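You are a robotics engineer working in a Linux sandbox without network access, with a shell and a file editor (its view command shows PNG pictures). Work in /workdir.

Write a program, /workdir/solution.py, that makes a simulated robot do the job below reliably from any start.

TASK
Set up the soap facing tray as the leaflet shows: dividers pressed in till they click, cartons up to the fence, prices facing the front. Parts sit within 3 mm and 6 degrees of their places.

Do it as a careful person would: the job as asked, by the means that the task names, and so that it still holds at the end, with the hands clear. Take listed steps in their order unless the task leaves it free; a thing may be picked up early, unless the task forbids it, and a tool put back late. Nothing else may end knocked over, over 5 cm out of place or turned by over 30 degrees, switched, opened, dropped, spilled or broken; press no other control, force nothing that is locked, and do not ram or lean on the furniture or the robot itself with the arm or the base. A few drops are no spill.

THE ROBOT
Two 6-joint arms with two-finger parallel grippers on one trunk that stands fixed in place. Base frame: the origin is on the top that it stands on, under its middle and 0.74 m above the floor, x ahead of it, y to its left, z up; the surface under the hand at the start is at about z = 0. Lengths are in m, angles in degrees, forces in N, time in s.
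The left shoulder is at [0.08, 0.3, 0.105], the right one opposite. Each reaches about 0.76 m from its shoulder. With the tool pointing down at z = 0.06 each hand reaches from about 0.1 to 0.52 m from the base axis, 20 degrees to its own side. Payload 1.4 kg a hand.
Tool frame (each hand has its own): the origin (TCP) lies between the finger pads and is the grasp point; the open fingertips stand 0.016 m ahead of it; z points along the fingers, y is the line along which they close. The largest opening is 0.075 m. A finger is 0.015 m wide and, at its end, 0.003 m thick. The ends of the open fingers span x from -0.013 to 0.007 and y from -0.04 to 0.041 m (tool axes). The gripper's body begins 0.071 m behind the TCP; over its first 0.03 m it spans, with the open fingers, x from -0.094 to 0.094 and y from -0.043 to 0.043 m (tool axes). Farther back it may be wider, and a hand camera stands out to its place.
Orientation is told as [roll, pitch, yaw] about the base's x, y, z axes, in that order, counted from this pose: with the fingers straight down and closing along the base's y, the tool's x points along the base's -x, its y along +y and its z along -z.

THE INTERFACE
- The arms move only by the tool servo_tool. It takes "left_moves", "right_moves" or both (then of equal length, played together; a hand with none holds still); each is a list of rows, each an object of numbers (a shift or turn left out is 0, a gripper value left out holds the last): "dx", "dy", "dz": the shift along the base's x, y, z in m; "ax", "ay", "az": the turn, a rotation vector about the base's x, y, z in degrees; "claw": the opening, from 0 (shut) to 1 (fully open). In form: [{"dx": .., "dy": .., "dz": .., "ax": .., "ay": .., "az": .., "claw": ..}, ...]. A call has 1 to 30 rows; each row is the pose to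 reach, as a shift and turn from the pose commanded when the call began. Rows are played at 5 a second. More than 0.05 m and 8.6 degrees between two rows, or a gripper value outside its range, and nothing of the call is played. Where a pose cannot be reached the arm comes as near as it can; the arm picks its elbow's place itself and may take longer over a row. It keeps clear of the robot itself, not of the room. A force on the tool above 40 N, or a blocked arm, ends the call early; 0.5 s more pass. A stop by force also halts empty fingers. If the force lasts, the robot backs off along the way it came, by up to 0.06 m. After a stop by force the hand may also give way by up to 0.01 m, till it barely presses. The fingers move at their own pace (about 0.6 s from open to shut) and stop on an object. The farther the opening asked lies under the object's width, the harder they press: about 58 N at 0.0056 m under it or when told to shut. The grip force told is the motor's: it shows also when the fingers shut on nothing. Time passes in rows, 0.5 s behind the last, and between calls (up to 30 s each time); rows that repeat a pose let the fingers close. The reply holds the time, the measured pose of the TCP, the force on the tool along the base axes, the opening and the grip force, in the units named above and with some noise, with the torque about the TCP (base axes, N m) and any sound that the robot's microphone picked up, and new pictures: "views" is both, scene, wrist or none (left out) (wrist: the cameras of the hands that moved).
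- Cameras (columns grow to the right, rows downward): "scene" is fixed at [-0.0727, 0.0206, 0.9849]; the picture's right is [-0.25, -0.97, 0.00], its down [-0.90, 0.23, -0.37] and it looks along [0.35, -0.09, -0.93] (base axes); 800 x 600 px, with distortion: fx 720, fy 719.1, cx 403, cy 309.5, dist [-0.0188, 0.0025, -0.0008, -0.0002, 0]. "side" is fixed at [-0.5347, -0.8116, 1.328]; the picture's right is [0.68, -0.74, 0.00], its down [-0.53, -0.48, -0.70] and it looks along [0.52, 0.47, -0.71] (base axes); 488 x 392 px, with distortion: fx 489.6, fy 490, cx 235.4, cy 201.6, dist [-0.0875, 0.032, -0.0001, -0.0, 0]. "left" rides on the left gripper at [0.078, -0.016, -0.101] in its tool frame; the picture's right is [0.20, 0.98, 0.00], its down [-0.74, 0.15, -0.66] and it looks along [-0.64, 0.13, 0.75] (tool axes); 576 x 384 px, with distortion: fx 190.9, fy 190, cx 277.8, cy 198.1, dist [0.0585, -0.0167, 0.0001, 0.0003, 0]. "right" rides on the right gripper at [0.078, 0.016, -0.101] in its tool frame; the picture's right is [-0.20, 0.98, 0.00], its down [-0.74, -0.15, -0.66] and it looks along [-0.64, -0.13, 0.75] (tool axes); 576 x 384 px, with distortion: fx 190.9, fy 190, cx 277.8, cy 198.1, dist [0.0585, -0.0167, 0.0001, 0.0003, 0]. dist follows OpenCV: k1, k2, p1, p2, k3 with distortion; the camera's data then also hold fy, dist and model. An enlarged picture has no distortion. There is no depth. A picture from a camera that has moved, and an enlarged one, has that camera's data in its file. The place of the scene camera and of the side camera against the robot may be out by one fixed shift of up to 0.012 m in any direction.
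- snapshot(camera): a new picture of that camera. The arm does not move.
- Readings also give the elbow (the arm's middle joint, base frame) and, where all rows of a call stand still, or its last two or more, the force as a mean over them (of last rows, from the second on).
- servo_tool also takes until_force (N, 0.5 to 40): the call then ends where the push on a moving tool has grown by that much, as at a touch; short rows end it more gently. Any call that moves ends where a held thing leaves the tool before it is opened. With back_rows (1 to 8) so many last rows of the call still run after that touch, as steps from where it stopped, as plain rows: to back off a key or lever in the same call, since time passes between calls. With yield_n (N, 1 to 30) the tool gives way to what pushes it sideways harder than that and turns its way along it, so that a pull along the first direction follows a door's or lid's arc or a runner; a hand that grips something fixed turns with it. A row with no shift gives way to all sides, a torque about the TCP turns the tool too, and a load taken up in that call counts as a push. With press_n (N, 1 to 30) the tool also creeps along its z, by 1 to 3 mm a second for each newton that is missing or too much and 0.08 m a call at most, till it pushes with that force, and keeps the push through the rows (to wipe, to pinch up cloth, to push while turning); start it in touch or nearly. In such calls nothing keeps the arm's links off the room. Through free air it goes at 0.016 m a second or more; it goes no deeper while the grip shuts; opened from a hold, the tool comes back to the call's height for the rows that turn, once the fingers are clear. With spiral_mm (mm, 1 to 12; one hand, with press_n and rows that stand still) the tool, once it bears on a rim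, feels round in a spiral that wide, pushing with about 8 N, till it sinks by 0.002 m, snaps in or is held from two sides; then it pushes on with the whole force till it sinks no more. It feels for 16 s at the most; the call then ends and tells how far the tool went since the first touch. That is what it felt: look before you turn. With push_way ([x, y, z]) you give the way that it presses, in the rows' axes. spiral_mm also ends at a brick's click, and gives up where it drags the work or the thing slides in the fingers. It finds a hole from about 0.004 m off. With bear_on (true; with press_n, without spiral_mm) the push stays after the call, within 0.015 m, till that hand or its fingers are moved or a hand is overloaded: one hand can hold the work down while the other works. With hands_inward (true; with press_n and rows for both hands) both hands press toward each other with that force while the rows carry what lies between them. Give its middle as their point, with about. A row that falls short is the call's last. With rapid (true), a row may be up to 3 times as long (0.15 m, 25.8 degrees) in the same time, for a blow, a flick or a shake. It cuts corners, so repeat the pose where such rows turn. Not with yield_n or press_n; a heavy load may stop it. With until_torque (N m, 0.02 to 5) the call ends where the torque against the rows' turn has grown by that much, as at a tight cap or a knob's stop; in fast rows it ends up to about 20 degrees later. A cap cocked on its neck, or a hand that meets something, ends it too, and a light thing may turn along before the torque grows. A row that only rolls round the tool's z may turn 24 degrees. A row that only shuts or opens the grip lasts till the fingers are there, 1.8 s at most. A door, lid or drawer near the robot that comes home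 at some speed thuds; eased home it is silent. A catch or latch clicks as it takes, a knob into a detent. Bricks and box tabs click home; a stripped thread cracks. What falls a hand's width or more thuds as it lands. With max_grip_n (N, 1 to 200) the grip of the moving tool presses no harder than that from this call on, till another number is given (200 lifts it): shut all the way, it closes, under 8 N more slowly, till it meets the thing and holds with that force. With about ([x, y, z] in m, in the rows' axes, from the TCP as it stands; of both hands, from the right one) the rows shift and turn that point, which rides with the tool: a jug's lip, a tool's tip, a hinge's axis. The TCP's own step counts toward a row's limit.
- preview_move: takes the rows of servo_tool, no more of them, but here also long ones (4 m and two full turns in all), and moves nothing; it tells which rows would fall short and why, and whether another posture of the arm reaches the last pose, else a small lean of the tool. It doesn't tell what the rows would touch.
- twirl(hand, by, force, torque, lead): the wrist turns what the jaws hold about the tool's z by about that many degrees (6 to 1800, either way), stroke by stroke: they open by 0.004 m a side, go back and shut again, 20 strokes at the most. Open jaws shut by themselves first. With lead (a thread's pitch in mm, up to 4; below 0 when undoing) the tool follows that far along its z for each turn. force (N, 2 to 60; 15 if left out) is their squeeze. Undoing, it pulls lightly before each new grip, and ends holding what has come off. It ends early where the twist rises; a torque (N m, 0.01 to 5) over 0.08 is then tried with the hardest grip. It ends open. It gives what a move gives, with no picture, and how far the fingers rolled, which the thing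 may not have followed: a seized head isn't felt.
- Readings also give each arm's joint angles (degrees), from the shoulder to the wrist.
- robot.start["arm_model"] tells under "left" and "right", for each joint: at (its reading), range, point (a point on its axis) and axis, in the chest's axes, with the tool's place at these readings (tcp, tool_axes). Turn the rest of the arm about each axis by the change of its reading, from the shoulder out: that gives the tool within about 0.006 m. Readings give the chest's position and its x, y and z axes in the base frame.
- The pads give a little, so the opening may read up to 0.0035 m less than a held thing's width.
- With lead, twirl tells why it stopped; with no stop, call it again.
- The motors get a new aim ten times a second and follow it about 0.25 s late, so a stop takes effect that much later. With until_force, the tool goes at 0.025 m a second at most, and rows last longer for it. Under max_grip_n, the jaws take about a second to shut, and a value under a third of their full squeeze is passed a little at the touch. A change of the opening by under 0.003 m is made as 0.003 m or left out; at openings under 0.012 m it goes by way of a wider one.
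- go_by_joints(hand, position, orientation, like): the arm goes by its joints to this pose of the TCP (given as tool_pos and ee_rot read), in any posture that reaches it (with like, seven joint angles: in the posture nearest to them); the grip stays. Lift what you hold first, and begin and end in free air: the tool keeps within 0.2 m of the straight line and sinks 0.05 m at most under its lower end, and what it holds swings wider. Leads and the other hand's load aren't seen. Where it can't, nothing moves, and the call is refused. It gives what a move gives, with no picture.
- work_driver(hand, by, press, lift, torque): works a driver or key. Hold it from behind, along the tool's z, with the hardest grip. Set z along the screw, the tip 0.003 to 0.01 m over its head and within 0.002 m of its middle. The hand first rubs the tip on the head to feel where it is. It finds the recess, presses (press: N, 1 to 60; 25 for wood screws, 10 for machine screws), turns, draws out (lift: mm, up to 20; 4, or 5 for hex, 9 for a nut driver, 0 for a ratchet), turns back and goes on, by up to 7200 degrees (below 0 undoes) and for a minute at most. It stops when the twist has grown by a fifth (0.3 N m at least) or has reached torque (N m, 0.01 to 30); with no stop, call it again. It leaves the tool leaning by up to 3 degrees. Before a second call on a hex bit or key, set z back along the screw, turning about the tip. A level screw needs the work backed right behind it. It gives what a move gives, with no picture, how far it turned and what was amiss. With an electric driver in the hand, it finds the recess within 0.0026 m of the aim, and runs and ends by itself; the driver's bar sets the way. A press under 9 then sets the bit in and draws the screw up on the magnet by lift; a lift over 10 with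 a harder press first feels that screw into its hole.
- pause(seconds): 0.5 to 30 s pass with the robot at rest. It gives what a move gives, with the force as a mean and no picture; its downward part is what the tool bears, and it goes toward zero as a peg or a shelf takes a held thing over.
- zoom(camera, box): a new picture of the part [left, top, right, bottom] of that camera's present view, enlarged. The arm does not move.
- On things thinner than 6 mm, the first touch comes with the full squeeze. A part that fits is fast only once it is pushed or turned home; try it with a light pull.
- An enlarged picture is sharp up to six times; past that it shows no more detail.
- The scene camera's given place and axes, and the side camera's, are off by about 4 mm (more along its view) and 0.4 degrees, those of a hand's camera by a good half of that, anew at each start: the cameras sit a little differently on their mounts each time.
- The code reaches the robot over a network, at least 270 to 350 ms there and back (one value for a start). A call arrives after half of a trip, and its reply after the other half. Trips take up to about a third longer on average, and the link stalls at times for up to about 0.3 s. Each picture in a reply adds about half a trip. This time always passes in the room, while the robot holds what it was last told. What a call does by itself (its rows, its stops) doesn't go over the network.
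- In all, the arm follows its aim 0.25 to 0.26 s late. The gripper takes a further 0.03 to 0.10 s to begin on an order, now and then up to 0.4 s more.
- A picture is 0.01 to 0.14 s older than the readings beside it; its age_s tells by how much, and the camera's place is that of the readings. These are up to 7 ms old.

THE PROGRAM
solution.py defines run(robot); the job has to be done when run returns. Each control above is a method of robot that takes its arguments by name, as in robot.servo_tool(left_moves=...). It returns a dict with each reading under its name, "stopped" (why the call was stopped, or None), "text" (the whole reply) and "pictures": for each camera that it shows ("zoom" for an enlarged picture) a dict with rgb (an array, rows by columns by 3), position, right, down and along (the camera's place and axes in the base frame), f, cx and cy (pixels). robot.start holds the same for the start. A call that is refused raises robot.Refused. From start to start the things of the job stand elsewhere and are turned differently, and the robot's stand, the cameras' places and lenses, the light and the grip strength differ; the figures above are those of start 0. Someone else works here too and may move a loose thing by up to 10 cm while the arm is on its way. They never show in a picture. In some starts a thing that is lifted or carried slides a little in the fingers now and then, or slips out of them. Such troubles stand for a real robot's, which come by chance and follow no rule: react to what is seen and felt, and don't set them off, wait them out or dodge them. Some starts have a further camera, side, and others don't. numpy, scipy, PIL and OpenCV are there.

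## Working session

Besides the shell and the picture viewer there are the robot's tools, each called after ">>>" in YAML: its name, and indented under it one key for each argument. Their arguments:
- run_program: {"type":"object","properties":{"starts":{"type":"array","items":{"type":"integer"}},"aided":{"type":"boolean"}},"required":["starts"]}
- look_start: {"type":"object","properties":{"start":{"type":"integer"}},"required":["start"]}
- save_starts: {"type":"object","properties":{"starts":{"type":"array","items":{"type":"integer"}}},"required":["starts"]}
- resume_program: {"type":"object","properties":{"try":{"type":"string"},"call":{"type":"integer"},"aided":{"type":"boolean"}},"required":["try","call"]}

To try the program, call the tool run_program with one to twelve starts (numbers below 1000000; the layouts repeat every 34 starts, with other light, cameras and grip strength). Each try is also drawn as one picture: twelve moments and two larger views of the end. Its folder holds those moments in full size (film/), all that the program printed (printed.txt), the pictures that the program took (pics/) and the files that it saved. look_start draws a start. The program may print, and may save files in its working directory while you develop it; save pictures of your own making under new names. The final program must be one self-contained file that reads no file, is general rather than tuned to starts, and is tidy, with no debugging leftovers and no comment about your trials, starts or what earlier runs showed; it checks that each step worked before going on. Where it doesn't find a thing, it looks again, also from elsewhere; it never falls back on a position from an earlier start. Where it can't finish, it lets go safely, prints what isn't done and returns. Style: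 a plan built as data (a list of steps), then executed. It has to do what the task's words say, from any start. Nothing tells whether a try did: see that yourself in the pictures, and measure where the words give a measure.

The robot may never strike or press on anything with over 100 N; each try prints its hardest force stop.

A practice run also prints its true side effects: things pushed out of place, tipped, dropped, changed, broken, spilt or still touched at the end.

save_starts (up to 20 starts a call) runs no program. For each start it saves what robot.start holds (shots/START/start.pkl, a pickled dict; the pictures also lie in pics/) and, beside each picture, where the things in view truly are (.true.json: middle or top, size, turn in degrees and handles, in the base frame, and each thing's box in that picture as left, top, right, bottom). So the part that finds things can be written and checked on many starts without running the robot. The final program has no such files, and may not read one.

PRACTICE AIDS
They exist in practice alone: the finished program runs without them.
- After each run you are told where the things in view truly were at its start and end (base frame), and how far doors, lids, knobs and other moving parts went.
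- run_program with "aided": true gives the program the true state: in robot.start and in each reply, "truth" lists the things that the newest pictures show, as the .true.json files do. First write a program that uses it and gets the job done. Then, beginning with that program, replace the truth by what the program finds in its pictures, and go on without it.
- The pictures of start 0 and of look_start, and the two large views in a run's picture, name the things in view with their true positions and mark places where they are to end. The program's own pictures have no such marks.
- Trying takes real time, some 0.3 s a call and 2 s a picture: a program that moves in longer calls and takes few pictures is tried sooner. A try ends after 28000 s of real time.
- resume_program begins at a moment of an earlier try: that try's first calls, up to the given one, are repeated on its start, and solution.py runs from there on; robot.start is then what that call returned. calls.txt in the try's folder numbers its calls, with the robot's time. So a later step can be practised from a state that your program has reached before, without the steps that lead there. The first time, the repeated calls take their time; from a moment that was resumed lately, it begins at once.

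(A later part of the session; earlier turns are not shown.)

>>> run_program:
  starts: [5,7]
  aided: true

```text
start 5: the program ran to its end; ended at 1837 s after 923 calls; force stops 0; side effects: none; picture: runs/018_start5/film.png
truly, at the start (base frame, m): facing tray base middle [0.378, 0.086, 0.016], turned -86.0 degrees; pull sled middle [0.644, 0.459, 0.027], turned 70.0 degrees; pull sled middle [0.465, 0.375, 0.027], turned -84.0 degrees; pull sled middle [0.413, 0.268, 0.027], turned -102.0 degrees; front fence middle [0.503, 0.078, 0.023], turned -90.0 degrees; pink price ticket middle [0.194, 0.006, 0.005], turned -67.0 degrees; pink soap carton middle [0.294, -0.112, 0.036], turned -89.0 degrees; pink soap carton middle [0.535, -0.103, 0.036], turned -49.0 degrees; green price ticket middle [0.169, -0.118, 0.005], turned 74.0 degrees; green soap carton middle [0.399, -0.252, 0.036], turned -111.0 degrees; green soap carton middle [0.379, -0.12, 0.036], turned -105.0 degrees; yellow price ticket middle [0.192, -0.059, 0.005], turned 140.0 degrees; yellow soap carton middle [0.293, -0.215, 0.036], turned -88.0 degrees; yellow soap carton middle [0.462, -0.092, 0.036], turned -35.0 degrees; lane divider middle [0.239, 0.389, 0.033], turned -79.0 degrees; lane divider middle [0.246, 0.35, 0.033], turned -79.0 degrees
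truly, at the end (base frame, m): facing tray base middle [0.378, 0.086, 0.016], turned -86.0 degrees; pull sled middle [0.351, 0.155, 0.037], turned -86.0 degrees; pull sled middle [0.356, 0.085, 0.037], turned -86.0 degrees; pull sled middle [0.362, 0.015, 0.037], turned -86.0 degrees; front fence middle [0.329, 0.082, 0.028], turned -86.0 degrees; pink price ticket middle [0.323, 0.151, 0.04], turned -86.0 degrees; pink soap carton middle [0.344, 0.153, 0.05], turned -87.0 degrees; pink soap carton middle [0.376, 0.158, 0.05], turned 93.0 degrees; green price ticket middle [0.328, 0.082, 0.04], turned -86.0 degrees; green soap carton middle [0.381, 0.087, 0.05], turned -86.0 degrees; green soap carton middle [0.349, 0.084, 0.05], turned -88.0 degrees; yellow price ticket middle [0.332, 0.014, 0.04], turned -86.0 degrees; yellow soap carton middle [0.353, 0.014, 0.05], turned -86.0 degrees; yellow soap carton middle [0.386, 0.015, 0.05], turned -87.0 degrees; lane divider middle [0.388, -0.019, 0.033], turned -86.0 degrees; lane divider middle [0.374, 0.191, 0.033], turned -86.0 degrees
Not done: the pink carton at (-70, 3.4, 50) mm on the tray.

start 7: the program ran to its end; ended at 1456 s after 714 calls; force stops 0; side effects: none; picture: runs/018_start7/film.png
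truly, at the start (base frame, m): facing tray base middle [0.372, -0.204, 0.016], turned 83.0 degrees; pull sled middle [0.425, 0.155, 0.027], turned 102.0 degrees; pull sled middle [0.434, 0.056, 0.027], turned -83.0 degrees; pull sled middle [0.41, -0.028, 0.027], turned -97.0 degrees; front fence middle [0.494, -0.187, 0.023], turned -90.0 degrees; pink price ticket middle [0.292, -0.354, 0.005], turned 11.0 degrees; pink soap carton middle [0.161, -0.345, 0.036], turned -105.0 degrees; pink soap carton middle [0.429, -0.388, 0.036], turned -91.0 degrees; green price ticket middle [0.232, -0.065, 0.005], turned 160.0 degrees; green soap carton middle [0.334, -0.495, 0.036], turned -88.0 degrees; green soap carton middle [0.356, -0.407, 0.036], turned -97.0 degrees; yellow price ticket middle [0.165, -0.173, 0.005], turned 168.0 degrees; yellow soap carton middle [0.169, -0.472, 0.036], turned -70.0 degrees; yellow soap carton middle [0.513, -0.379, 0.036], turned -102.0 degrees; lane divider middle [0.213, 0.112, 0.033], turned -89.0 degrees; lane divider middle [0.213, 0.072, 0.033], turned -89.0 degrees
truly, at the end (base frame, m): facing tray base middle [0.372, -0.204, 0.016], turned 83.0 degrees; pull sled middle [0.391, -0.207, 0.037], turned 83.0 degrees; pull sled middle [0.401, -0.137, 0.037], turned 83.0 degrees; pull sled middle [0.385, -0.276, 0.037], turned 83.0 degrees; front fence middle [0.421, -0.21, 0.028], turned -97.0 degrees; pink price ticket middle [0.413, -0.278, 0.04], turned 83.0 degrees; pink soap carton middle [0.161, -0.345, 0.036], turned -105.0 degrees; pink soap carton middle [0.429, -0.388, 0.036], turned -91.0 degrees; green price ticket middle [0.421, -0.21, 0.04], turned 83.0 degrees; green soap carton middle [0.334, -0.495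, 0.036], turned -88.0 degrees; green soap carton middle [0.356, -0.013, 0.036], turned -29.0 degrees; yellow price ticket middle [0.145, -0.265, 0.005], turned 116.0 degrees; yellow soap carton middle [0.169, -0.472, 0.036], turned -70.0 degrees; yellow soap carton middle [0.514, -0.379, 0.036], turned -101.0 degrees; lane divider middle [0.382, -0.099, 0.033], turned -97.0 degrees; lane divider middle [0.373, -0.169, 0.033], turned -97.0 degrees
At the yellow ticket: the left camera does not show the yellow ticket as expected.
At the yellow ticket: the yellow ticket does not lie as it seemed to.
At the yellow ticket: the right arm was stopped: stopped in row 7 (right hand): the held thing left the tool; the commanded pose is now the measured one.
The yellow ticket has slipped out of the right hand.
At the yellow ticket: no hand can bring the yellow ticket to its place.
At the yellow ticket: the yellow ticket does not lie as it seemed to.
At the yellow ticket: the yellow ticket does not lie as it seemed to.
At the yellow ticket: the yellow ticket does not lie as it seemed to.
At the yellow ticket: the yellow ticket does not lie as it seemed to.
At the yellow ticket: no hand can bring the yellow ticket to its place.
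At the yellow ticket: the yellow ticket does not lie as it seemed to.
At the yellow ticket: the yellow ticket does not lie as it seemed to.
At the yellow ticket: no hand can bring the yellow ticket to its place.
Giving up: the yellow ticket cannot be brought to its place.
Not done: the yellow ticket at (70, -49.4, 40) mm on the tray.
Not done: the pink carton at (-70, -28, 50) mm on the tray.
Not done: the green carton at (0, -28, 50) mm on the tray.
Not done: the yellow carton at (70, -28, 50) mm on the tray.
Not done: the pink carton at (-70, 3.4, 50) mm on the tray.
Not done: the green carton at (0, 3.4, 50) mm on the tray.
Not done: the yellow carton at (70, 3.4, 50) mm on the tray.
```

```bash
cd /workdir; echo "#### 7"; awk -F'[][]' '$2>=470' runs/018_start7/trace.txt | grep -E '=====|TROUBLE|astray|route|made out|RESULT|SLID|FORGET|RESTORE|look|flips.*XX' | cut -c1-215 | head -60; echo '#### 5'; grep -E '=====|RESULT|seated pink carton' runs/018_start5/trace.txt | tail -32 | cut -c1-150
```

```text
#### 7
[473] look r OK rac:0.86/736 tic:0.47/96 hand [-0.9  1.  -0.3 -0.1 -0.   0.3] grip [ 1.3 -0.3  0.2 -0.5  0.1  0. ]  true [134.7 202.4 142. ] tilt 59 est-true [ 0.3 -4.4 -2.8]
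[477] look r OK sle:0.94/177 fen:0.83/99 tic:1.00/34 div:0.86/146 tra:0.79/468 tic:0.57/57 hand [ 1.7  3.5 -0.4  0.1 -0.1  0.1] grip [ 1.2 -0.   0.1 -0.2 -0.5  0.3]  true [  0.4 -51.3 122. ] tilt 0 est-true [ 1.2  0
[480] look r OK fen:0.79/24 sle:0.92/167 tic:0.82/69 div:0.73/165 tra:0.66/375 tic:0.45/58 hand [ 0.5  0.8  0.  -0.1  0.  -0.1] grip [ 1.3 -0.2  0.3 -0.1 -0.1  0.2]  true [ -1.6 -51.6  63. ] tilt 1 est-true [ 0.6  0
[490] RESULT green ticket False [-0.7 -0.   0.   0.   0.   0. ]
[495] ===== ('yellow ticket', (70, -49.4, 40)) 1 1086
[495] route 2.5 yellow ticket [ 0.165 -0.175  0.005] [('left', [[-1.0, -0.0, -0.0], [0.0, 0.94, 0.34], [0.0, -0.01, -0.0]]), ('right', [[0.0, 1.0, 0.0], [0.34, 0.0, -0.94], [-0.0, 0.0, 0.02]])] last  
[498] look l OK tra:0.87/215 rai:0.77/431 car:0.67/48 tic:0.70/332 hand [-0.   1.  -0.6  0.3  0.   0. ] part [ 0.1 -0.7  0.2 -0.  -0.   0.1]  true [  4.8 209.3   5. ] tilt 90 est-true [ 0.3 -0.8  0.4]
[498] made out False [ 0.1 -0.7  0.2 -0.  -0.3  2.3]
[500] look l FAILED rai:0.42/280 car:0.58/48 tic:0.00/316 hand [ 0.   0.3 -0.   0.   0.   0. ] part [ 0.2 -0.3  0.   0.  -0.  -0.1] 
[501] look l FAILED tra:0.90/258 rai:0.34/325 car:0.75/68 div:0.75/39 tic:0.00/238 hand [ 0.1 -0.4 -0.1 -0.1  0.2  0. ] part [ 0.2 -0.5  0.   0.   0.   0.7] 
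[501] TROUBLE the left camera does not show the yellow ticket as expected
[508] FORGET yellow ticket
[508] astray yellow (550, 317) 0.25 [] []
[508] astray yellow (156, 100) 0.21 [] []
[508] astray yellow (197, 98) 0.21 [] []
[508] ===== ('yellow ticket', (70, -49.4, 40)) 2 1121
[513] astray yellow (433, 175) 0.94 [1717, 1711, 1711, 1705] [(0.25, 'ticket', [526.0, 256.0, 26.0], [-0.9, 0.5, 0.1]), (0.23, 'ticket', [522.0, 257.0, 30.0], [0.9, 0.4, 0.2]), (0.15, 'ticket', [521.0, 244.0, 25.0],
[514] astray yellow (260, 183) 0.93 [1712, 1705, 1704, 1682] [(0.31, 'ticket', [507.0, 489.0, 26.0], [-0.8, 0.6, -0.0]), (0.26, 'ticket', [510.0, 495.0, 28.0], [0.4, 0.3, 0.9]), (0.25, 'ticket', [515.0, 502.0, 22.0]
[515] astray yellow (214, 198) 0.86 [1158, 1149, 1143, 1141] [(0.23, 'ticket', [493.0, 574.0, 27.0], [-0.8, 0.3, -0.6]), (0.23, 'ticket', [497.0, 578.0, 22.0], [-0.8, 0.6, -0.1]), (0.18, 'ticket', [502.0, 571.0, 18.
[518] astray yellow (414, 312) 0.27 [] []
[519] astray yellow (400, 122) 0.22 [329, 315, 312, 304] [(0.61, 'ticket', [580.0, -381.0, 21.0], [0.2, -0.2, 1.0]), (0.59, 'ticket', [594.0, -382.0, 11.0], [-0.1, -1.0, -0.2]), (0.53, 'ticket', [585.0, -381.0, 18.0
[519] route 1.4 yellow ticket [ 0.581 -0.381  0.021] [('right', [[1.0, 0.0, 0.0], [0.0, -0.17, -0.98], [0.0, 0.0, 0.02]])] last  
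[521] look r FAILED tic:0.00/137 hand [ 0.2  0.1  0.6 -0.  -0.1  0. ] part [-1.6 -0.4 -1.4 -0.2 -1.3  0.5] 
[527] astray yellow (362, 257) 0.36 [398, 364, 361, 326] [(0.79, 'ticket', [513.0, -380.0, 74.0], [0.0, 1.0, -0.0]), (0.77, 'ticket', [510.0, -382.0, 78.0], [0.1, 1.0, -0.1]), (0.54, 'ticket', [557.0, -371.0, 25.0],
[527] TROUBLE the yellow ticket does not lie as it seemed to
[534] ===== ('yellow ticket', (70, -49.4, 40)) 3 1182
[534] route 3.2 yellow ticket [ 0.512 -0.381  0.076] [('right', [[-1.0, -0.0, -0.0], [0.0, -0.98, -0.17], [0.0, 0.01, 0.0]]), ('left', [[-0.0, -1.0, -0.0], [-0.64, 0.0, -0.77], [0.01, 0.0, 0.02]])] last  
[536] look r OK car:0.89/196 tic:0.85/78 hand [-2.1 -0.6  0.1  0.2  0.4 -0.2] part [-2.   0.  -5.5  1.1  5.1 -0.8] 
[537] look r OK car:0.90/154 tic:0.74/85 hand [-0.5 -0.1  1.1 -0.  -0.  -0. ] part [-0.4 -0.  -2.9  1.4 -1.5  1. ] 
[537] made out True [-3.1 -0.3 -4.4 37.9 66.6  1.8]
[539] look r OK car:0.92/154 tic:0.75/90 hand [ 0.2  0.1 -0.9 -0.   0.1  0. ] part [-0.  -0.1  0.   0.5 -0.1  0.3] 
[545] TROUBLE the right arm was stopped: stopped in row 7 (right hand): the held thing left the tool; the commanded pose is now the measured one
[552] astray yellow (550, 317) 0.25 [] []
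[552] astray yellow (157, 101) 0.21 [] []
[552] astray yellow (197, 98) 0.21 [] []
[552] ===== ('yellow ticket', (70, -49.4, 40)) 4 1215
[557] astray yellow (434, 176) 0.94 [1726, 1719, 1706, 1689] [(0.26, 'ticket', [525.0, 256.0, 28.0], [0.9, 0.4, 0.3]), (0.25, 'ticket', [524.0, 256.0, 28.0], [-0.9, 0.5, 0.2]), (0.23, 'ticket', [525.0, 256.0, 28.0],
[558] astray yellow (261, 179) 0.93 [1716, 1708, 1703, 1703] [(0.35, 'ticket', [505.0, 488.0, 23.0], [0.8, 0.6, 0.1]), (0.3, 'ticket', [504.0, 488.0, 23.0], [-0.7, 0.6, 0.3]), (0.24, 'ticket', [511.0, 496.0, 27.0], 
[559] astray yellow (215, 197) 0.88 [1244, 1242, 1242, 1239] [(0.26, 'ticket', [499.0, 574.0, 20.0], [-0.2, 0.3, 0.9]), (0.23, 'ticket', [498.0, 574.0, 15.0], [-0.0, 0.0, 1.0]), (0.22, 'ticket', [492.0, 574.0, 27.0]
[562] astray yellow (411, 313) 0.28 [] []
[563] astray yellow (385, 135) 0.23 [303, 296, 295, 293] [(0.63, 'ticket', [578.0, -381.0, 21.0], [0.2, -0.0, 1.0]), (0.56, 'ticket', [580.0, -381.0, 21.0], [0.2, 0.2, -1.0]), (0.55, 'ticket', [595.0, -382.0, 9.0], 
[563] TROUBLE no hand can bring the yellow ticket to its place
[567] FORGET yellow ticket
[567] astray yellow (550, 317) 0.25 [] []
[567] astray yellow (197, 98) 0.21 [] []
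[567] astray yellow (577, 198) 0.21 [7, 6, 5] []
[567] ===== ('yellow ticket', (70, -49.4, 40)) 5 1259
[572] astray yellow (432, 173) 0.94 [1733, 1714, 1705, 1693] [(0.25, 'ticket', [528.0, 255.0, 25.0], [0.9, 0.5, -0.1]), (0.24, 'ticket', [527.0, 255.0, 26.0], [0.9, 0.4, 0.2]), (0.16, 'ticket', [523.0, 255.0, 29.0],
[573] astray yellow (260, 178) 0.93 [1752, 1737, 1725, 1719] [(0.29, 'ticket', [509.0, 489.0, 19.0], [0.8, 0.6, 0.0]), (0.28, 'ticket', [511.0, 491.0, 23.0], [1.0, 0.3, -0.1]), (0.24, 'ticket', [510.0, 490.0, 23.0],
[574] astray yellow (214, 194) 0.89 [1348, 1347, 1344, 1341] [(0.19, 'ticket', [501.0, 577.0, 18.0], [0.1, 0.2, 1.0]), (0.19, 'ticket', [496.0, 569.0, 22.0], [-0.4, 0.6, -0.7]), (0.18, 'ticket', [497.0, 568.0, 22.0]
[577] astray yellow (411, 313) 0.28 [] []
[578] astray yellow (386, 133) 0.22 [308, 297, 292, 292] [(0.6, 'ticket', [581.0, -380.0, 18.0], [0.3, 0.0, 1.0]), (0.57, 'ticket', [581.0, -381.0, 20.0], [-0.2, -0.2, -1.0]), (0.55, 'ticket', [589.0, -379.0, 15.0],
[578] route 4.2 yellow ticket [ 0.579 -0.38   0.019] [('right', [[1.0, 0.0, 0.0], [0.0, -0.5, -0.87], [0.0, 0.01, 0.02]])] last  EAGER
[580] look r FAILED tic:0.00/135 hand [-0.  -0.1 -0.1 -0.   0.  -0. ] part [ 0.3  0.5  0.6  0.1  1.4 -0.2] 
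[583] TROUBLE the yellow ticket does not lie as it seemed to
[587] FORGET yellow ticket
[587] astray yellow (550, 317) 0.25 [] []
[587] astray yellow (156, 100) 0.21 [] []
[587] astray yellow (197, 98) 0.21 [] []
[587] ===== ('yellow ticket', (70, -49.4, 40)) 6 1315
#### 5
[691] ===== ('yellow carton', (70, -28, 50)) 1 1508
[716] RESULT yellow carton False [ 0.7  0.5  0.   0.   0.  -4.9]
[720]    seated pink carton 0.77 [ 0.1  0.1 -1. ]  true [-69.1 -29.4  50. ] tilt 0 est-true [-0.3 -0.2 -0. ]
[720] ===== ('yellow carton', (70, -28, 50)) 2 1570
[734] RESULT yellow carton False [ 0.6  0.1  0.  -0.  -0.   1. ]
[739]    seated pink carton 0.75 [-0.  -0.   0.7]  true [-69.1 -29.4  50. ] tilt 0 est-true [-0.3 -0.2 -0. ]
[739] ===== ('pink carton', (-70, 3.4, 50)) 1 1608
[766]    seated pink carton 0.74 [ 0.  -0.1 -0.6]  true [-69.1 -29.4  50. ] tilt 0 est-true [-0.3 -0.2 -0. ]
[766] ===== ('pink carton', (-70, 3.4, 50)) 2 1666
[789] RESULT pink carton False [ 0.1 -0.2  0.  -0.  -0.  -1. ]
[792]    seated pink carton 0.55 [-0.   2.   2.8]  true [-71.9   3.9  50. ] tilt 0 est-true [-0.1 -0.6 -0. ]
[792]    seated pink carton 0.82 [ 0.1  0.  -4.5]  true [-69.1 -29.4  50. ] tilt 0 est-true [-0.3 -0.1 -0. ]
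[792] ===== ('pink carton', (-70, 3.4, 50)) 3 1727
[806] RESULT pink carton False [-2.6  0.7  0.   0.   0.  12.5]
[809]    seated pink carton 0.56 [-0.5 -0.9  0.1]  true [-71.9   3.9  50. ] tilt 0 est-true [ 0.1 -0.4 -0. ]
[809]    seated pink carton 0.83 [ 0.   0.  -1.4]  true [-69.1 -29.4  50. ] tilt 0 est-true [-0.3 -0.1 -0. ]
[809] ===== ('pink carton', (-70, 3.4, 50)) 4 1774
[830] RESULT pink carton False [-3.   0.9  0.   0.   0.  19.5]
[833]    seated pink carton 0.57 [-0.9 -0.6 12.9]  true [-71.9   3.9  50. ] tilt 0 est-true [-0.6 -0.5 -0. ]
[833]    seated pink carton 0.84 [ 0.1 -0.   2.3]  true [-69.1 -29.4  50. ] tilt 0 est-true [-0.3 -0.  -0. ]
[833] ===== ('pink carton', (-70, 3.4, 50)) 5 1823
[847] RESULT pink carton False [-3.1  0.5  0.   0.   0.   1.7]
[850]    seated pink carton 0.57 [ -0.7  -0.6 -11.2]  true [-72.    2.9  50. ] tilt 0 est-true [-0.6  0.2 -0. ]
[850]    seated pink carton 0.84 [ 0.  -0.  -0.3]  true [-69.2 -29.4  50. ] tilt 0 est-true [-0.3 -0.  -0. ]
[850] ===== ('green carton', (0, 3.4, 50)) 1 1867
[885] RESULT green carton False [ 1.1 -1.2  0.   0.  -0.  14.2]
[889]    seated pink carton 0.57 [-0.  -0.  -0.2]  true [-72.    2.9  50. ] tilt 0 est-true [-0.6  0.2 -0. ]
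[889]    seated pink carton 0.84 [-0.   0.   0.6]  true [-69.1 -29.4  50. ] tilt 0 est-true [-0.3 -0.  -0. ]
[889] ===== ('yellow carton', (70, 3.4, 50)) 1 1957
[918] RESULT yellow carton False [  0.1  -0.5   0.   -0.    0.  -10.2]
[923]    seated pink carton 0.56 [0.  0.  0.3]  true [-72.    2.9  50. ] tilt 0 est-true [-0.6  0.3 -0. ]
[923]    seated pink carton 0.84 [ 0.  -0.1 -0.5]  true [-69.1 -29.4  50. ] tilt 0 est-true [-0.3  0.  -0. ]
```

```bash
cd /workdir && ls src dev && wc -l src/*.py && ls runs | tail -8
```

```text
dev:
base0.py
cad.py
cad2.py
cad3.py
cad_all.py
cad_finger.py
cad_tray.py
colstat.py
e0.py
e1.py
e2.py
e3.py
e4.py
e5.py
e6.py
ed.py
exp.py
fake.py
head.py
lg.py
lib.py
lib0.py
mont.py
ortho.py
plot.py
sum.sh
t1.py
t_ctl.py
t_dbg.py
t_find.py
t_leaf.py
t_maps.py
t_mount.py
t_plan.py
t_print.py
t_route.py
t_seated.py
t_stiff.py
t_survey.py
t_tones.py
t_why.py
truth.py
worlds.py

src:
a_geom.py
b_models.py
c_fit.py
d_kin.py
e_find.py
f_world.py
g_arm.py
h_room.py
i_plan.py
j_job0.py
k_rig.py
l_skill.py
m_job.py
   161 src/a_geom.py
   113 src/b_models.py
   339 src/c_fit.py
    94 src/d_kin.py
   263 src/e_find.py
   284 src/f_world.py
   254 src/g_arm.py
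   122 src/h_room.py
   342 src/i_plan.py
    11 src/j_job0.py
   242 src/k_rig.py
   304 src/l_skill.py
   128 src/m_job.py
  2657 total
015_start0
015_start8
016_start7
016_start8
017_start1
017_start3
018_start5
018_start7
```

```bash
cd /workdir && cat src/f_world.py
```

```text
# ---------------------------------------------------------------- where everything is

def resting(name, *turns):
    """Poses on the table, one for each of the given turns."""
    return [moved(T, -Z * apply(T, SHAPES[name].corners)[:, 2].min()) for T in turns]


def flat_freedom(things, shift_by, turn_by, lift=0.0, tilt=0.0):
    return Freedom(things, frame(None, things[0].place), (shift_by, shift_by, lift, tilt, tilt, turn_by))


def joined(*parts):
    return Shape([Solid(apply(pose, s.corners) / MM, s.paint) for name, pose in parts for s in SHAPES[name].solids])


UPRIGHT, ON_BACK, ON_FACE = np.eye(4), turn(X, -np.pi / 2), turn(X, np.pi / 2)
HALF_TURNS = [turn(axis, np.pi) for axis in (Z, X, Y)]
SIX_SIDES = [UPRIGHT, ON_BACK, ON_FACE, turn(Y, -np.pi / 2), turn(Y, np.pi / 2), HALF_TURNS[1]]

# What comes as one: its name, the paint to look for, that paint's area from above, and its members.
GROUPS = [
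    ("tray", "plate", 0.03, [("tray", UPRIGHT)]),
    ("stand", "red", 0.002, [("stand", UPRIGHT), ("fence", shift(0, 0, 0.0225))]),
    ("rack", "wood", 0.015, [("rack", UPRIGHT)] + [("divider", shift(x * MM, 0, 0.033)) for x in RACK_SLOTS]),
    ("rail", "wood", 0.006, [("rail", UPRIGHT)])]

# The parts by paint: name, how many, and how they lie if they come loose.
LOOSE = {
    "blue": [("sled", 3, [UPRIGHT])], "white": [("divider", 4, [])], "red": [("fence", 1, [])],
    **{paint: [(f"{paint} carton", 2, [UPRIGHT]), (f"{paint} ticket", 1, [ON_BACK])] for paint in LANES}}
# The slots that take a part: the holder, and the part's middle there (mm).
SLOTS = {"divider": [("tray", (x, 3.4, 33)) for x in SOCKETS] + [("rack", (x, 0, 33)) for x in RACK_SLOTS],
         "fence": [("stand", (0, 0, 22.5))]}
# The turns after which a part has nearly the same outline, but is another way round.
MISTAKABLE = {"divider": HALF_TURNS[1:2], "fence": [], "carton": HALF_TURNS[1:2], "sled": [], "ticket": HALF_TURNS}
ASTRAY_DOUBT = np.array([3 * MM] * 3 + [5 * DEG] * 3)
TURN_DOUBT = {"tray": 0.02, "stand": 0.02, "rail": 0.02, "rack": 0.03, "fence": 0.03, "sled": 0.05, "divider": 0.05}


def empty_slots(name, things):
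    """The poses that a part can have in empty slots, each with its holder."""
    slots = [(holder.pose @ shift(*np.array(at) * MM), holder) for owner, at in SLOTS.get(name, ()) for holder in things if holder.name == owner]
    return [(pose, holder) for pose, holder in slots if all(norm(t.place - pose[:3, 3]) > 0.015 for t in things if t.name == name)]


def turn_price_up(view, ticket):
    """Turns a ticket whose label shows so that the heavy print of the price lies in the label's lower half."""
    spots = np.mgrid[-11:11.1:0.5, -5.4:-5:1, 1:6.1:0.5].reshape(3, -1).T * MM
    upper, lower = (view.colours(view.project(apply(ticket.pose, spots * (1, 1, s)))[0]).mean() for s in (1, -1))
    if unit(ticket.place - view.pose[:3, 3]) @ ticket.pose[:3, 1] > 0.5 and lower > upper:
        ticket.pose = ticket.pose @ HALF_TURNS[2]


def best_fit(view, around, part, spread):
    """Fits a part, free to shift and turn, in each way round that it might be mistaken for. Gives the best share of its edges."""
    results = []
    for flip in [UPRIGHT] + MISTAKABLE[part.kind]:
        trial = Thing(part.name, part.pose @ flip)
        for scale in (1, 0.4):
            fit = Fit([view], around + [trial], [trial], [Freedom([trial], shift(*apply(trial.pose, trial.shape.middle)), scale * spread)], 6)
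        share = fit.share(trial) * min(1.0, fit.count.get(trial, 0) / 60)
        results.append((share + 0.02 * (flip is UPRIGHT) + 0.03 * (trial.pose[2, 2] > 0.9), len(results), trial.pose))
    trace('   flips', part.name, np.round([r[0] for r in results], 2))  #DBG
    share, _, part.pose = max(results)
    if part.kind == "ticket":
        turn_price_up(view, part)
    return share


class World:
    """The things on the table, as the cameras show them."""

    def __init__(self):
        self.things, self.groups, self.suspects = [], {group[0]: group for group in GROUPS}, set()
        self.fast, self.unseen, self.backdrop = [], [], None

    def named(self, name):
        return [t for t in self.things if t.name == name]

    def riders(self, holder):
        """The parts that stand in a tray, rack or stand."""
        def stands_in(part):
            local = apply(inv(holder.pose), part.place)
            return (np.abs(local[:2]) < holder.shape.hi[:2]).all() and local[2] < 0.056

        return [t for t in self.things if holder.name in self.groups and t.name not in (*self.groups, "leaflet") and stands_in(t)]

    def seated(self):
        return [t for tray in self.named("tray") for t in self.riders(tray)]

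    def is_fast(self, thing):
        """Whether this is a divider in a socket that has clicked."""
        return thing.kind == "divider" and any(norm((tray.pose @ seat)[:3, 3] - thing.place) < 0.01 for tray in self.named("tray") for seat in self.fast)

    def forget(self, thing):
        """Gives up the place of a thing. A holder will be looked for with what stood in it."""
        lost = [thing] + self.riders(thing)
        if thing.name in self.groups:
            self.groups[thing.name] = *self.groups[thing.name][:3], [(t.name, inv(thing.pose) @ t.pose) for t in lost]
        self.things = [t for t in self.things if t not in lost]

    def review(self, camera, view, blockers, held):
        """Checks each thing against a view, and forgets those that are gone.

        What is on the tray, and what seems to have moved, is looked at closely."""
        seated = [t for t in self.seated() if t not in held and not self.is_fast(t)]
        close = {*self.suspects, *seated, *(self.named("tray") if seated else ())}
        self.unseen = []
        for thing in sorted(self.things, key=lambda t: t.name not in self.groups):
            if thing not in self.things or thing in held or thing.name == "leaflet" or self.is_fast(thing):
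                continue
            if thing in close or not self.is_steady(view, thing, blockers):
                thing.doubt = max(0.4 * MM if thing in seated else 1.6 * MM, thing.astray * 2 * MM)
                if not self.is_there(camera, thing, blockers):
                    trace('FORGET', thing.name)  #DBG
                    self.forget(thing)
                    self.unseen += [thing] * (thing in seated and not thing.astray)
        self.suspects = set()

    def is_there(self, camera, thing, blockers):
        """Fits a thing, with what stands in it, near its known place. The farther off it is found, the better it has to fit."""
        group = {t: t.pose for t in [thing] + self.riders(thing)}
        least = 0.25 if thing.kind in ("sled", "fence") and not thing.astray and thing in self.seated() else 0.42
        for doubt in (1, 3):
            share = self.inspect(camera, list(group), blockers, doubt)
            trace('   inspect' if thing in self.suspects or doubt > 1 else '   seated', thing.name, share and round(share, 2), np.round(gap(group[thing], thing.pose)[[0, 1, 5]] * 1000, 1), seat_error(self, thing))  #DBG
            if share is not None and share > min(0.57, least + 40 * norm(thing.place - group[thing][:3, 3])):
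                return True
            for t, pose in group.items():
                t.pose = pose
            if share is None:
                return True
        return False

    def is_steady(self, view, thing, blockers):
        """Whether a view shows the thing at its place, or at least nothing against that."""
        fit = Fit([view], self.things + blockers, [thing], [flat_freedom([thing], 0.0015, 0.015)], pitch=2.5)
        fit.undo()
        trace('   review', thing.name, round(fit.share(thing), 2), fit.count.get(thing, 0), np.round(fit.freedoms[0].change[:2] * 1000, 1)) if not fit.share(thing) > 0.5 else 0  #DBG
        return fit.count.get(thing, 0) < 25 or (fit.share(thing) > 0.45 and norm(fit.freedoms[0].change[:2]) < 0.003)

    def is_complete(self):
        return all(self.named(name) for name in (*self.groups, "leaflet")) and not any(self.missing(paint) for paint in LOOSE)

    def inspect(self, camera, things, blockers, doubt=1.0):
        """Fits things that move as one to an enlarged picture; gives the share of their edges that it shows, or None if they are hidden."""
        view, first = camera.close_up(corners_of(things)), things[0]
        around = [t for t in self.things if t not in things] + blockers
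        fit = Fit([view], around + things, things, [flat_freedom(things, 0.003 * doubt, TURN_DOUBT.get(first.kind, 0.1))], round(8 * doubt))
        if first.kind == "ticket" and first.pose[2, 1] < -0.7:
            turn_price_up(view, first)
        return fit.share(*things) if sum(fit.count.values()) >= 30 else None

    def find_leaflet(self, survey, blockers):
        """Finds the leaflet, which faces the robot, by its coloured drawings and then by its outline, in light or in shade."""
        shape, stack = joined(("leaflet", UPRIGHT)), survey.evidence(1.0)
        shape.middle = np.array([0.106, 0.016, 0.033])
        found = [survey.match(shape, "green", [UPRIGHT], seed, stack, np.arange(-93, -86, 3) * DEG, 0.02)
                 for seed in survey.seeds("green", 0.0005, 14)]
        pose, agree = max(found, key=lambda f: f[1], default=(None, 0))
        if agree > 0.3:
            sheets = [Thing("sheet", pose, sheet) for sheet in SHEETS]
            scores = [Fit([survey.view], self.things + blockers + [t], [t], [flat_freedom([t], 0.008, 0.04)], 8).score for t in sheets]
            trace('leaflet', round(agree, 2), np.round(scores))  #DBG
            self.things.append(Thing("leaflet", sheets[np.argmax(scores)].pose))
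            survey.claim(self.things[-1])

    def find_group(self, camera, survey, blockers, name, paint, area, members):
        shape, stack, found = joined(*members), survey.evidence(1.0), []
        for seed in survey.seeds(paint, area, 6):
            pose, agree = survey.match(shape, paint, [UPRIGHT], seed, stack, np.arange(-np.pi, 0, 6 * DEG))
            for flip in ((0, np.pi) if name == "tray" else (0,)) if agree > 0.15 else ():
                things = [Thing(n, pose @ turn(Z, flip) @ T) for n, T in members]
                fit = Fit([survey.view], self.things + things + blockers, things, [flat_freedom(things, 0.005, 0.04)], 8)
                found.append((agree + 0.7 * max(fit.share(t) for t in things[:2]), len(found), agree, things))
        found = sorted(found, reverse=True)[:3]
        found = [(agree + (self.inspect(camera, things, blockers) or 0), k, agree, things)
                 for score, k, agree, things in found if score > max(0.4, found[0][0] - 0.3)]
        trace(name, np.round([f[0] for f in found], 2))  #DBG
        SCORES.append((name, sorted([f[0] for f in found])[::-1][:1]))  #DBG
        if found and max(found)[0] > (0.55 if name == "rail" else 0.7):
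            self.things += max(found)[3]
            for thing in max(found)[3]:
                survey.claim(thing)

    def find_loose(self, camera, survey, blockers, paint):
        """Adds the best match of a missing part that lies on the table as usual; tells whether there was one."""
        stack, found = survey.evidence(0.6), []
        for seed in survey.seeds(paint, 0.001, 8):
            for name, usual in self.missing(paint):
                for rest in resting(name, *usual):
                    for half in (0, np.pi) if name == "sled" else (0,):
                        turns = half + np.arange(0, np.pi, 12 * DEG)
                        pose, agree = survey.match(SHAPES[name], paint, [rest], seed, stack, turns)
                        if agree > 0.15:
                            thing = Thing(name, pose)
                            fit = Fit([survey.view], self.things + [thing] + blockers, [thing], [flat_freedom([thing], 0.003, 0.1)], 6)
                            found.append((agree + 0.7 * fit.share(thing), len(found), agree, thing))
        found = sorted(found, reverse=True)[:4]
        trace(paint, [(f[3].kind, round(f[0], 2)) for f in found])  #DBG
        found = [(0.6 * agree + (self.inspect(camera, [thing], blockers) or 0), k, agree, thing)
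                 for score, k, agree, thing in found if score > max(0.4, found[0][0] - 0.3)]
        trace('   ', [(f[3].kind, round(f[0], 2), round(f[2], 2)) for f in found])  #DBG
        if not found or max(found)[0] < 0.75:
            return False
        SCORES.append((max(found)[3].name, [max(found)[0]]))  #DBG
        self.things.append(max(found)[3])
        survey.claim(self.things[-1])
        return True

    def find_slotted(self, camera, blockers, name):
        """Adds a missing part if it has fallen into a slot; tells whether it has."""
        for pose, holder in empty_slots(name, self.things):
            part = Thing(name, pose)
            share = best_fit(camera.close_up(holder.corners), self.things + blockers, part, 0.6 * ASTRAY_DOUBT)
            trace('slot', holder.name, round(share, 2), np.round(gap(pose, part.pose) * 1000, 1))  #DBG
            if share > 0.6 and norm(part.place - pose[:3, 3]) < 0.012:
                part.astray = True
                self.things.append(part)
                return True
        return False

    def find_astray(self, camera, survey, blockers, paint):
        """Adds a missing part that lies anyhow, if a patch of its paint turns out to be one; tells whether one did."""
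        view, around, relief = survey.view, self.things + blockers, Relief(self.things)
        seen, against = survey.unexplained(paint, around)
        if self.backdrop and camera.name == "scene":
            seen = seen * (1 - self.backdrop[paint])
        size = 0.001 * view.f / view.pose[2, 3]
        if paint in LANES:
            near = cv2.dilate(cv2.GaussianBlur(seen, (0, 0), 2 * size), np.ones((int(40 * size) | 1,) * 2, np.uint8))
            seen = np.minimum(seen + near * survey.unexplained("white", around)[0], 1)
            seen = cv2.morphologyEx(seen, cv2.MORPH_CLOSE, np.ones((int(12 * size) | 1,) * 2, np.uint8))
        dense = cv2.GaussianBlur(seen, (0, 0), (12 if paint in LANES else 25) * size)
        for _ in range(3):
            _, peak, _, seed = cv2.minMaxLoc(dense)
            cv2.circle(dense, seed, int(60 * size), 0, -1)
            found = sorted(((score / size ** 2, Thing(name, pose)) for name, _ in self.missing(paint) if peak > 0.06
                            for score, pose in likely_poses(view, seen - against, relief, name, seed)), key=lambda f: -f[0])
            fits = [(best_fit(camera.close_up(part.corners, 6), around, part, ASTRAY_DOUBT) + 0.3 * (score / found[0][0] - 1), k, part)
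                    for k, (score, part) in enumerate(found[:10]) if score > max(60, 0.55 * found[0][0])]
            trace('astray', paint, seed, round(peak, 2), [round(f[0]) for f in found[:4]], [(round(float(f[0]), 2), f[2].kind, np.round(f[2].place * 1000).tolist(), np.round(f[2].pose[2, :3], 1).tolist()) for f in sorted(fits, reverse=True)[:3]])  #DBG
            if fits and max(fits)[0] > 0.5:
                part = max(fits)[2]
                relief.settle(part, view.pose[:3, 3])
                part.astray, part.doubt = True, 3 * MM
                self.things.append(part)
                survey.claim(part)
                return True
        return False

    def missing(self, paint):
        return [(name, usual) for name, count, usual in LOOSE[paint] if len(self.named(name)) < count]

    def restore(self, test):
        """Takes back parts that could not be made out in the tray, if they have not turned up elsewhere and pass a test."""
        for part in self.unseen:
            wanted = part not in self.things and any(name == part.name for paint in LOOSE for name, _ in self.missing(paint))
            room = clearances(apply(part.pose, part_skin(part.name)), [t for t in self.things if t.astray], 0.01).min()
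            if wanted and room > -4 * MM and test(part):
                trace('RESTORE', part.name)  #DBG
                self.things.append(part)

    def search(self, camera, view, blockers):
        """Looks in a camera's view for whatever has no known place. What the first search leaves over is no part of the kit."""
        survey = Survey(view, blockers + self.things + self.unseen)
        if not self.named("leaflet"):
            self.find_leaflet(survey, blockers)
        for group in self.groups.values():
            if not self.named(group[0]):
                self.find_group(camera, survey, blockers, *group)
        for paint in LOOSE if not self.backdrop or camera.name != "scene" else ():
            while self.missing(paint) and self.find_loose(camera, survey, blockers, paint):
                pass
        for paint in sorted(LOOSE, key=lambda paint: sum(part.name in dict(self.missing(paint)) for part in self.unseen) >= len(self.missing(paint))):
            while self.missing(paint) and self.find_astray(camera, survey, blockers, paint):
                self.restore(lambda part: self.is_there(camera, part, blockers))
        for name in (name for paint in LOOSE for name, _ in self.missing(paint) if all(part.name != name for part in self.unseen)):
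            self.find_slotted(camera, blockers, name)
        self.restore(lambda part: True)
        if not self.backdrop and not any(self.missing(paint) for paint in LOOSE) and camera.name == "scene":
            self.backdrop = {paint: cv2.dilate(survey.maps[paint] * survey.open, np.ones((3, 3), np.uint8)).clip(0, 1) for paint in LOOSE}
        return survey
```

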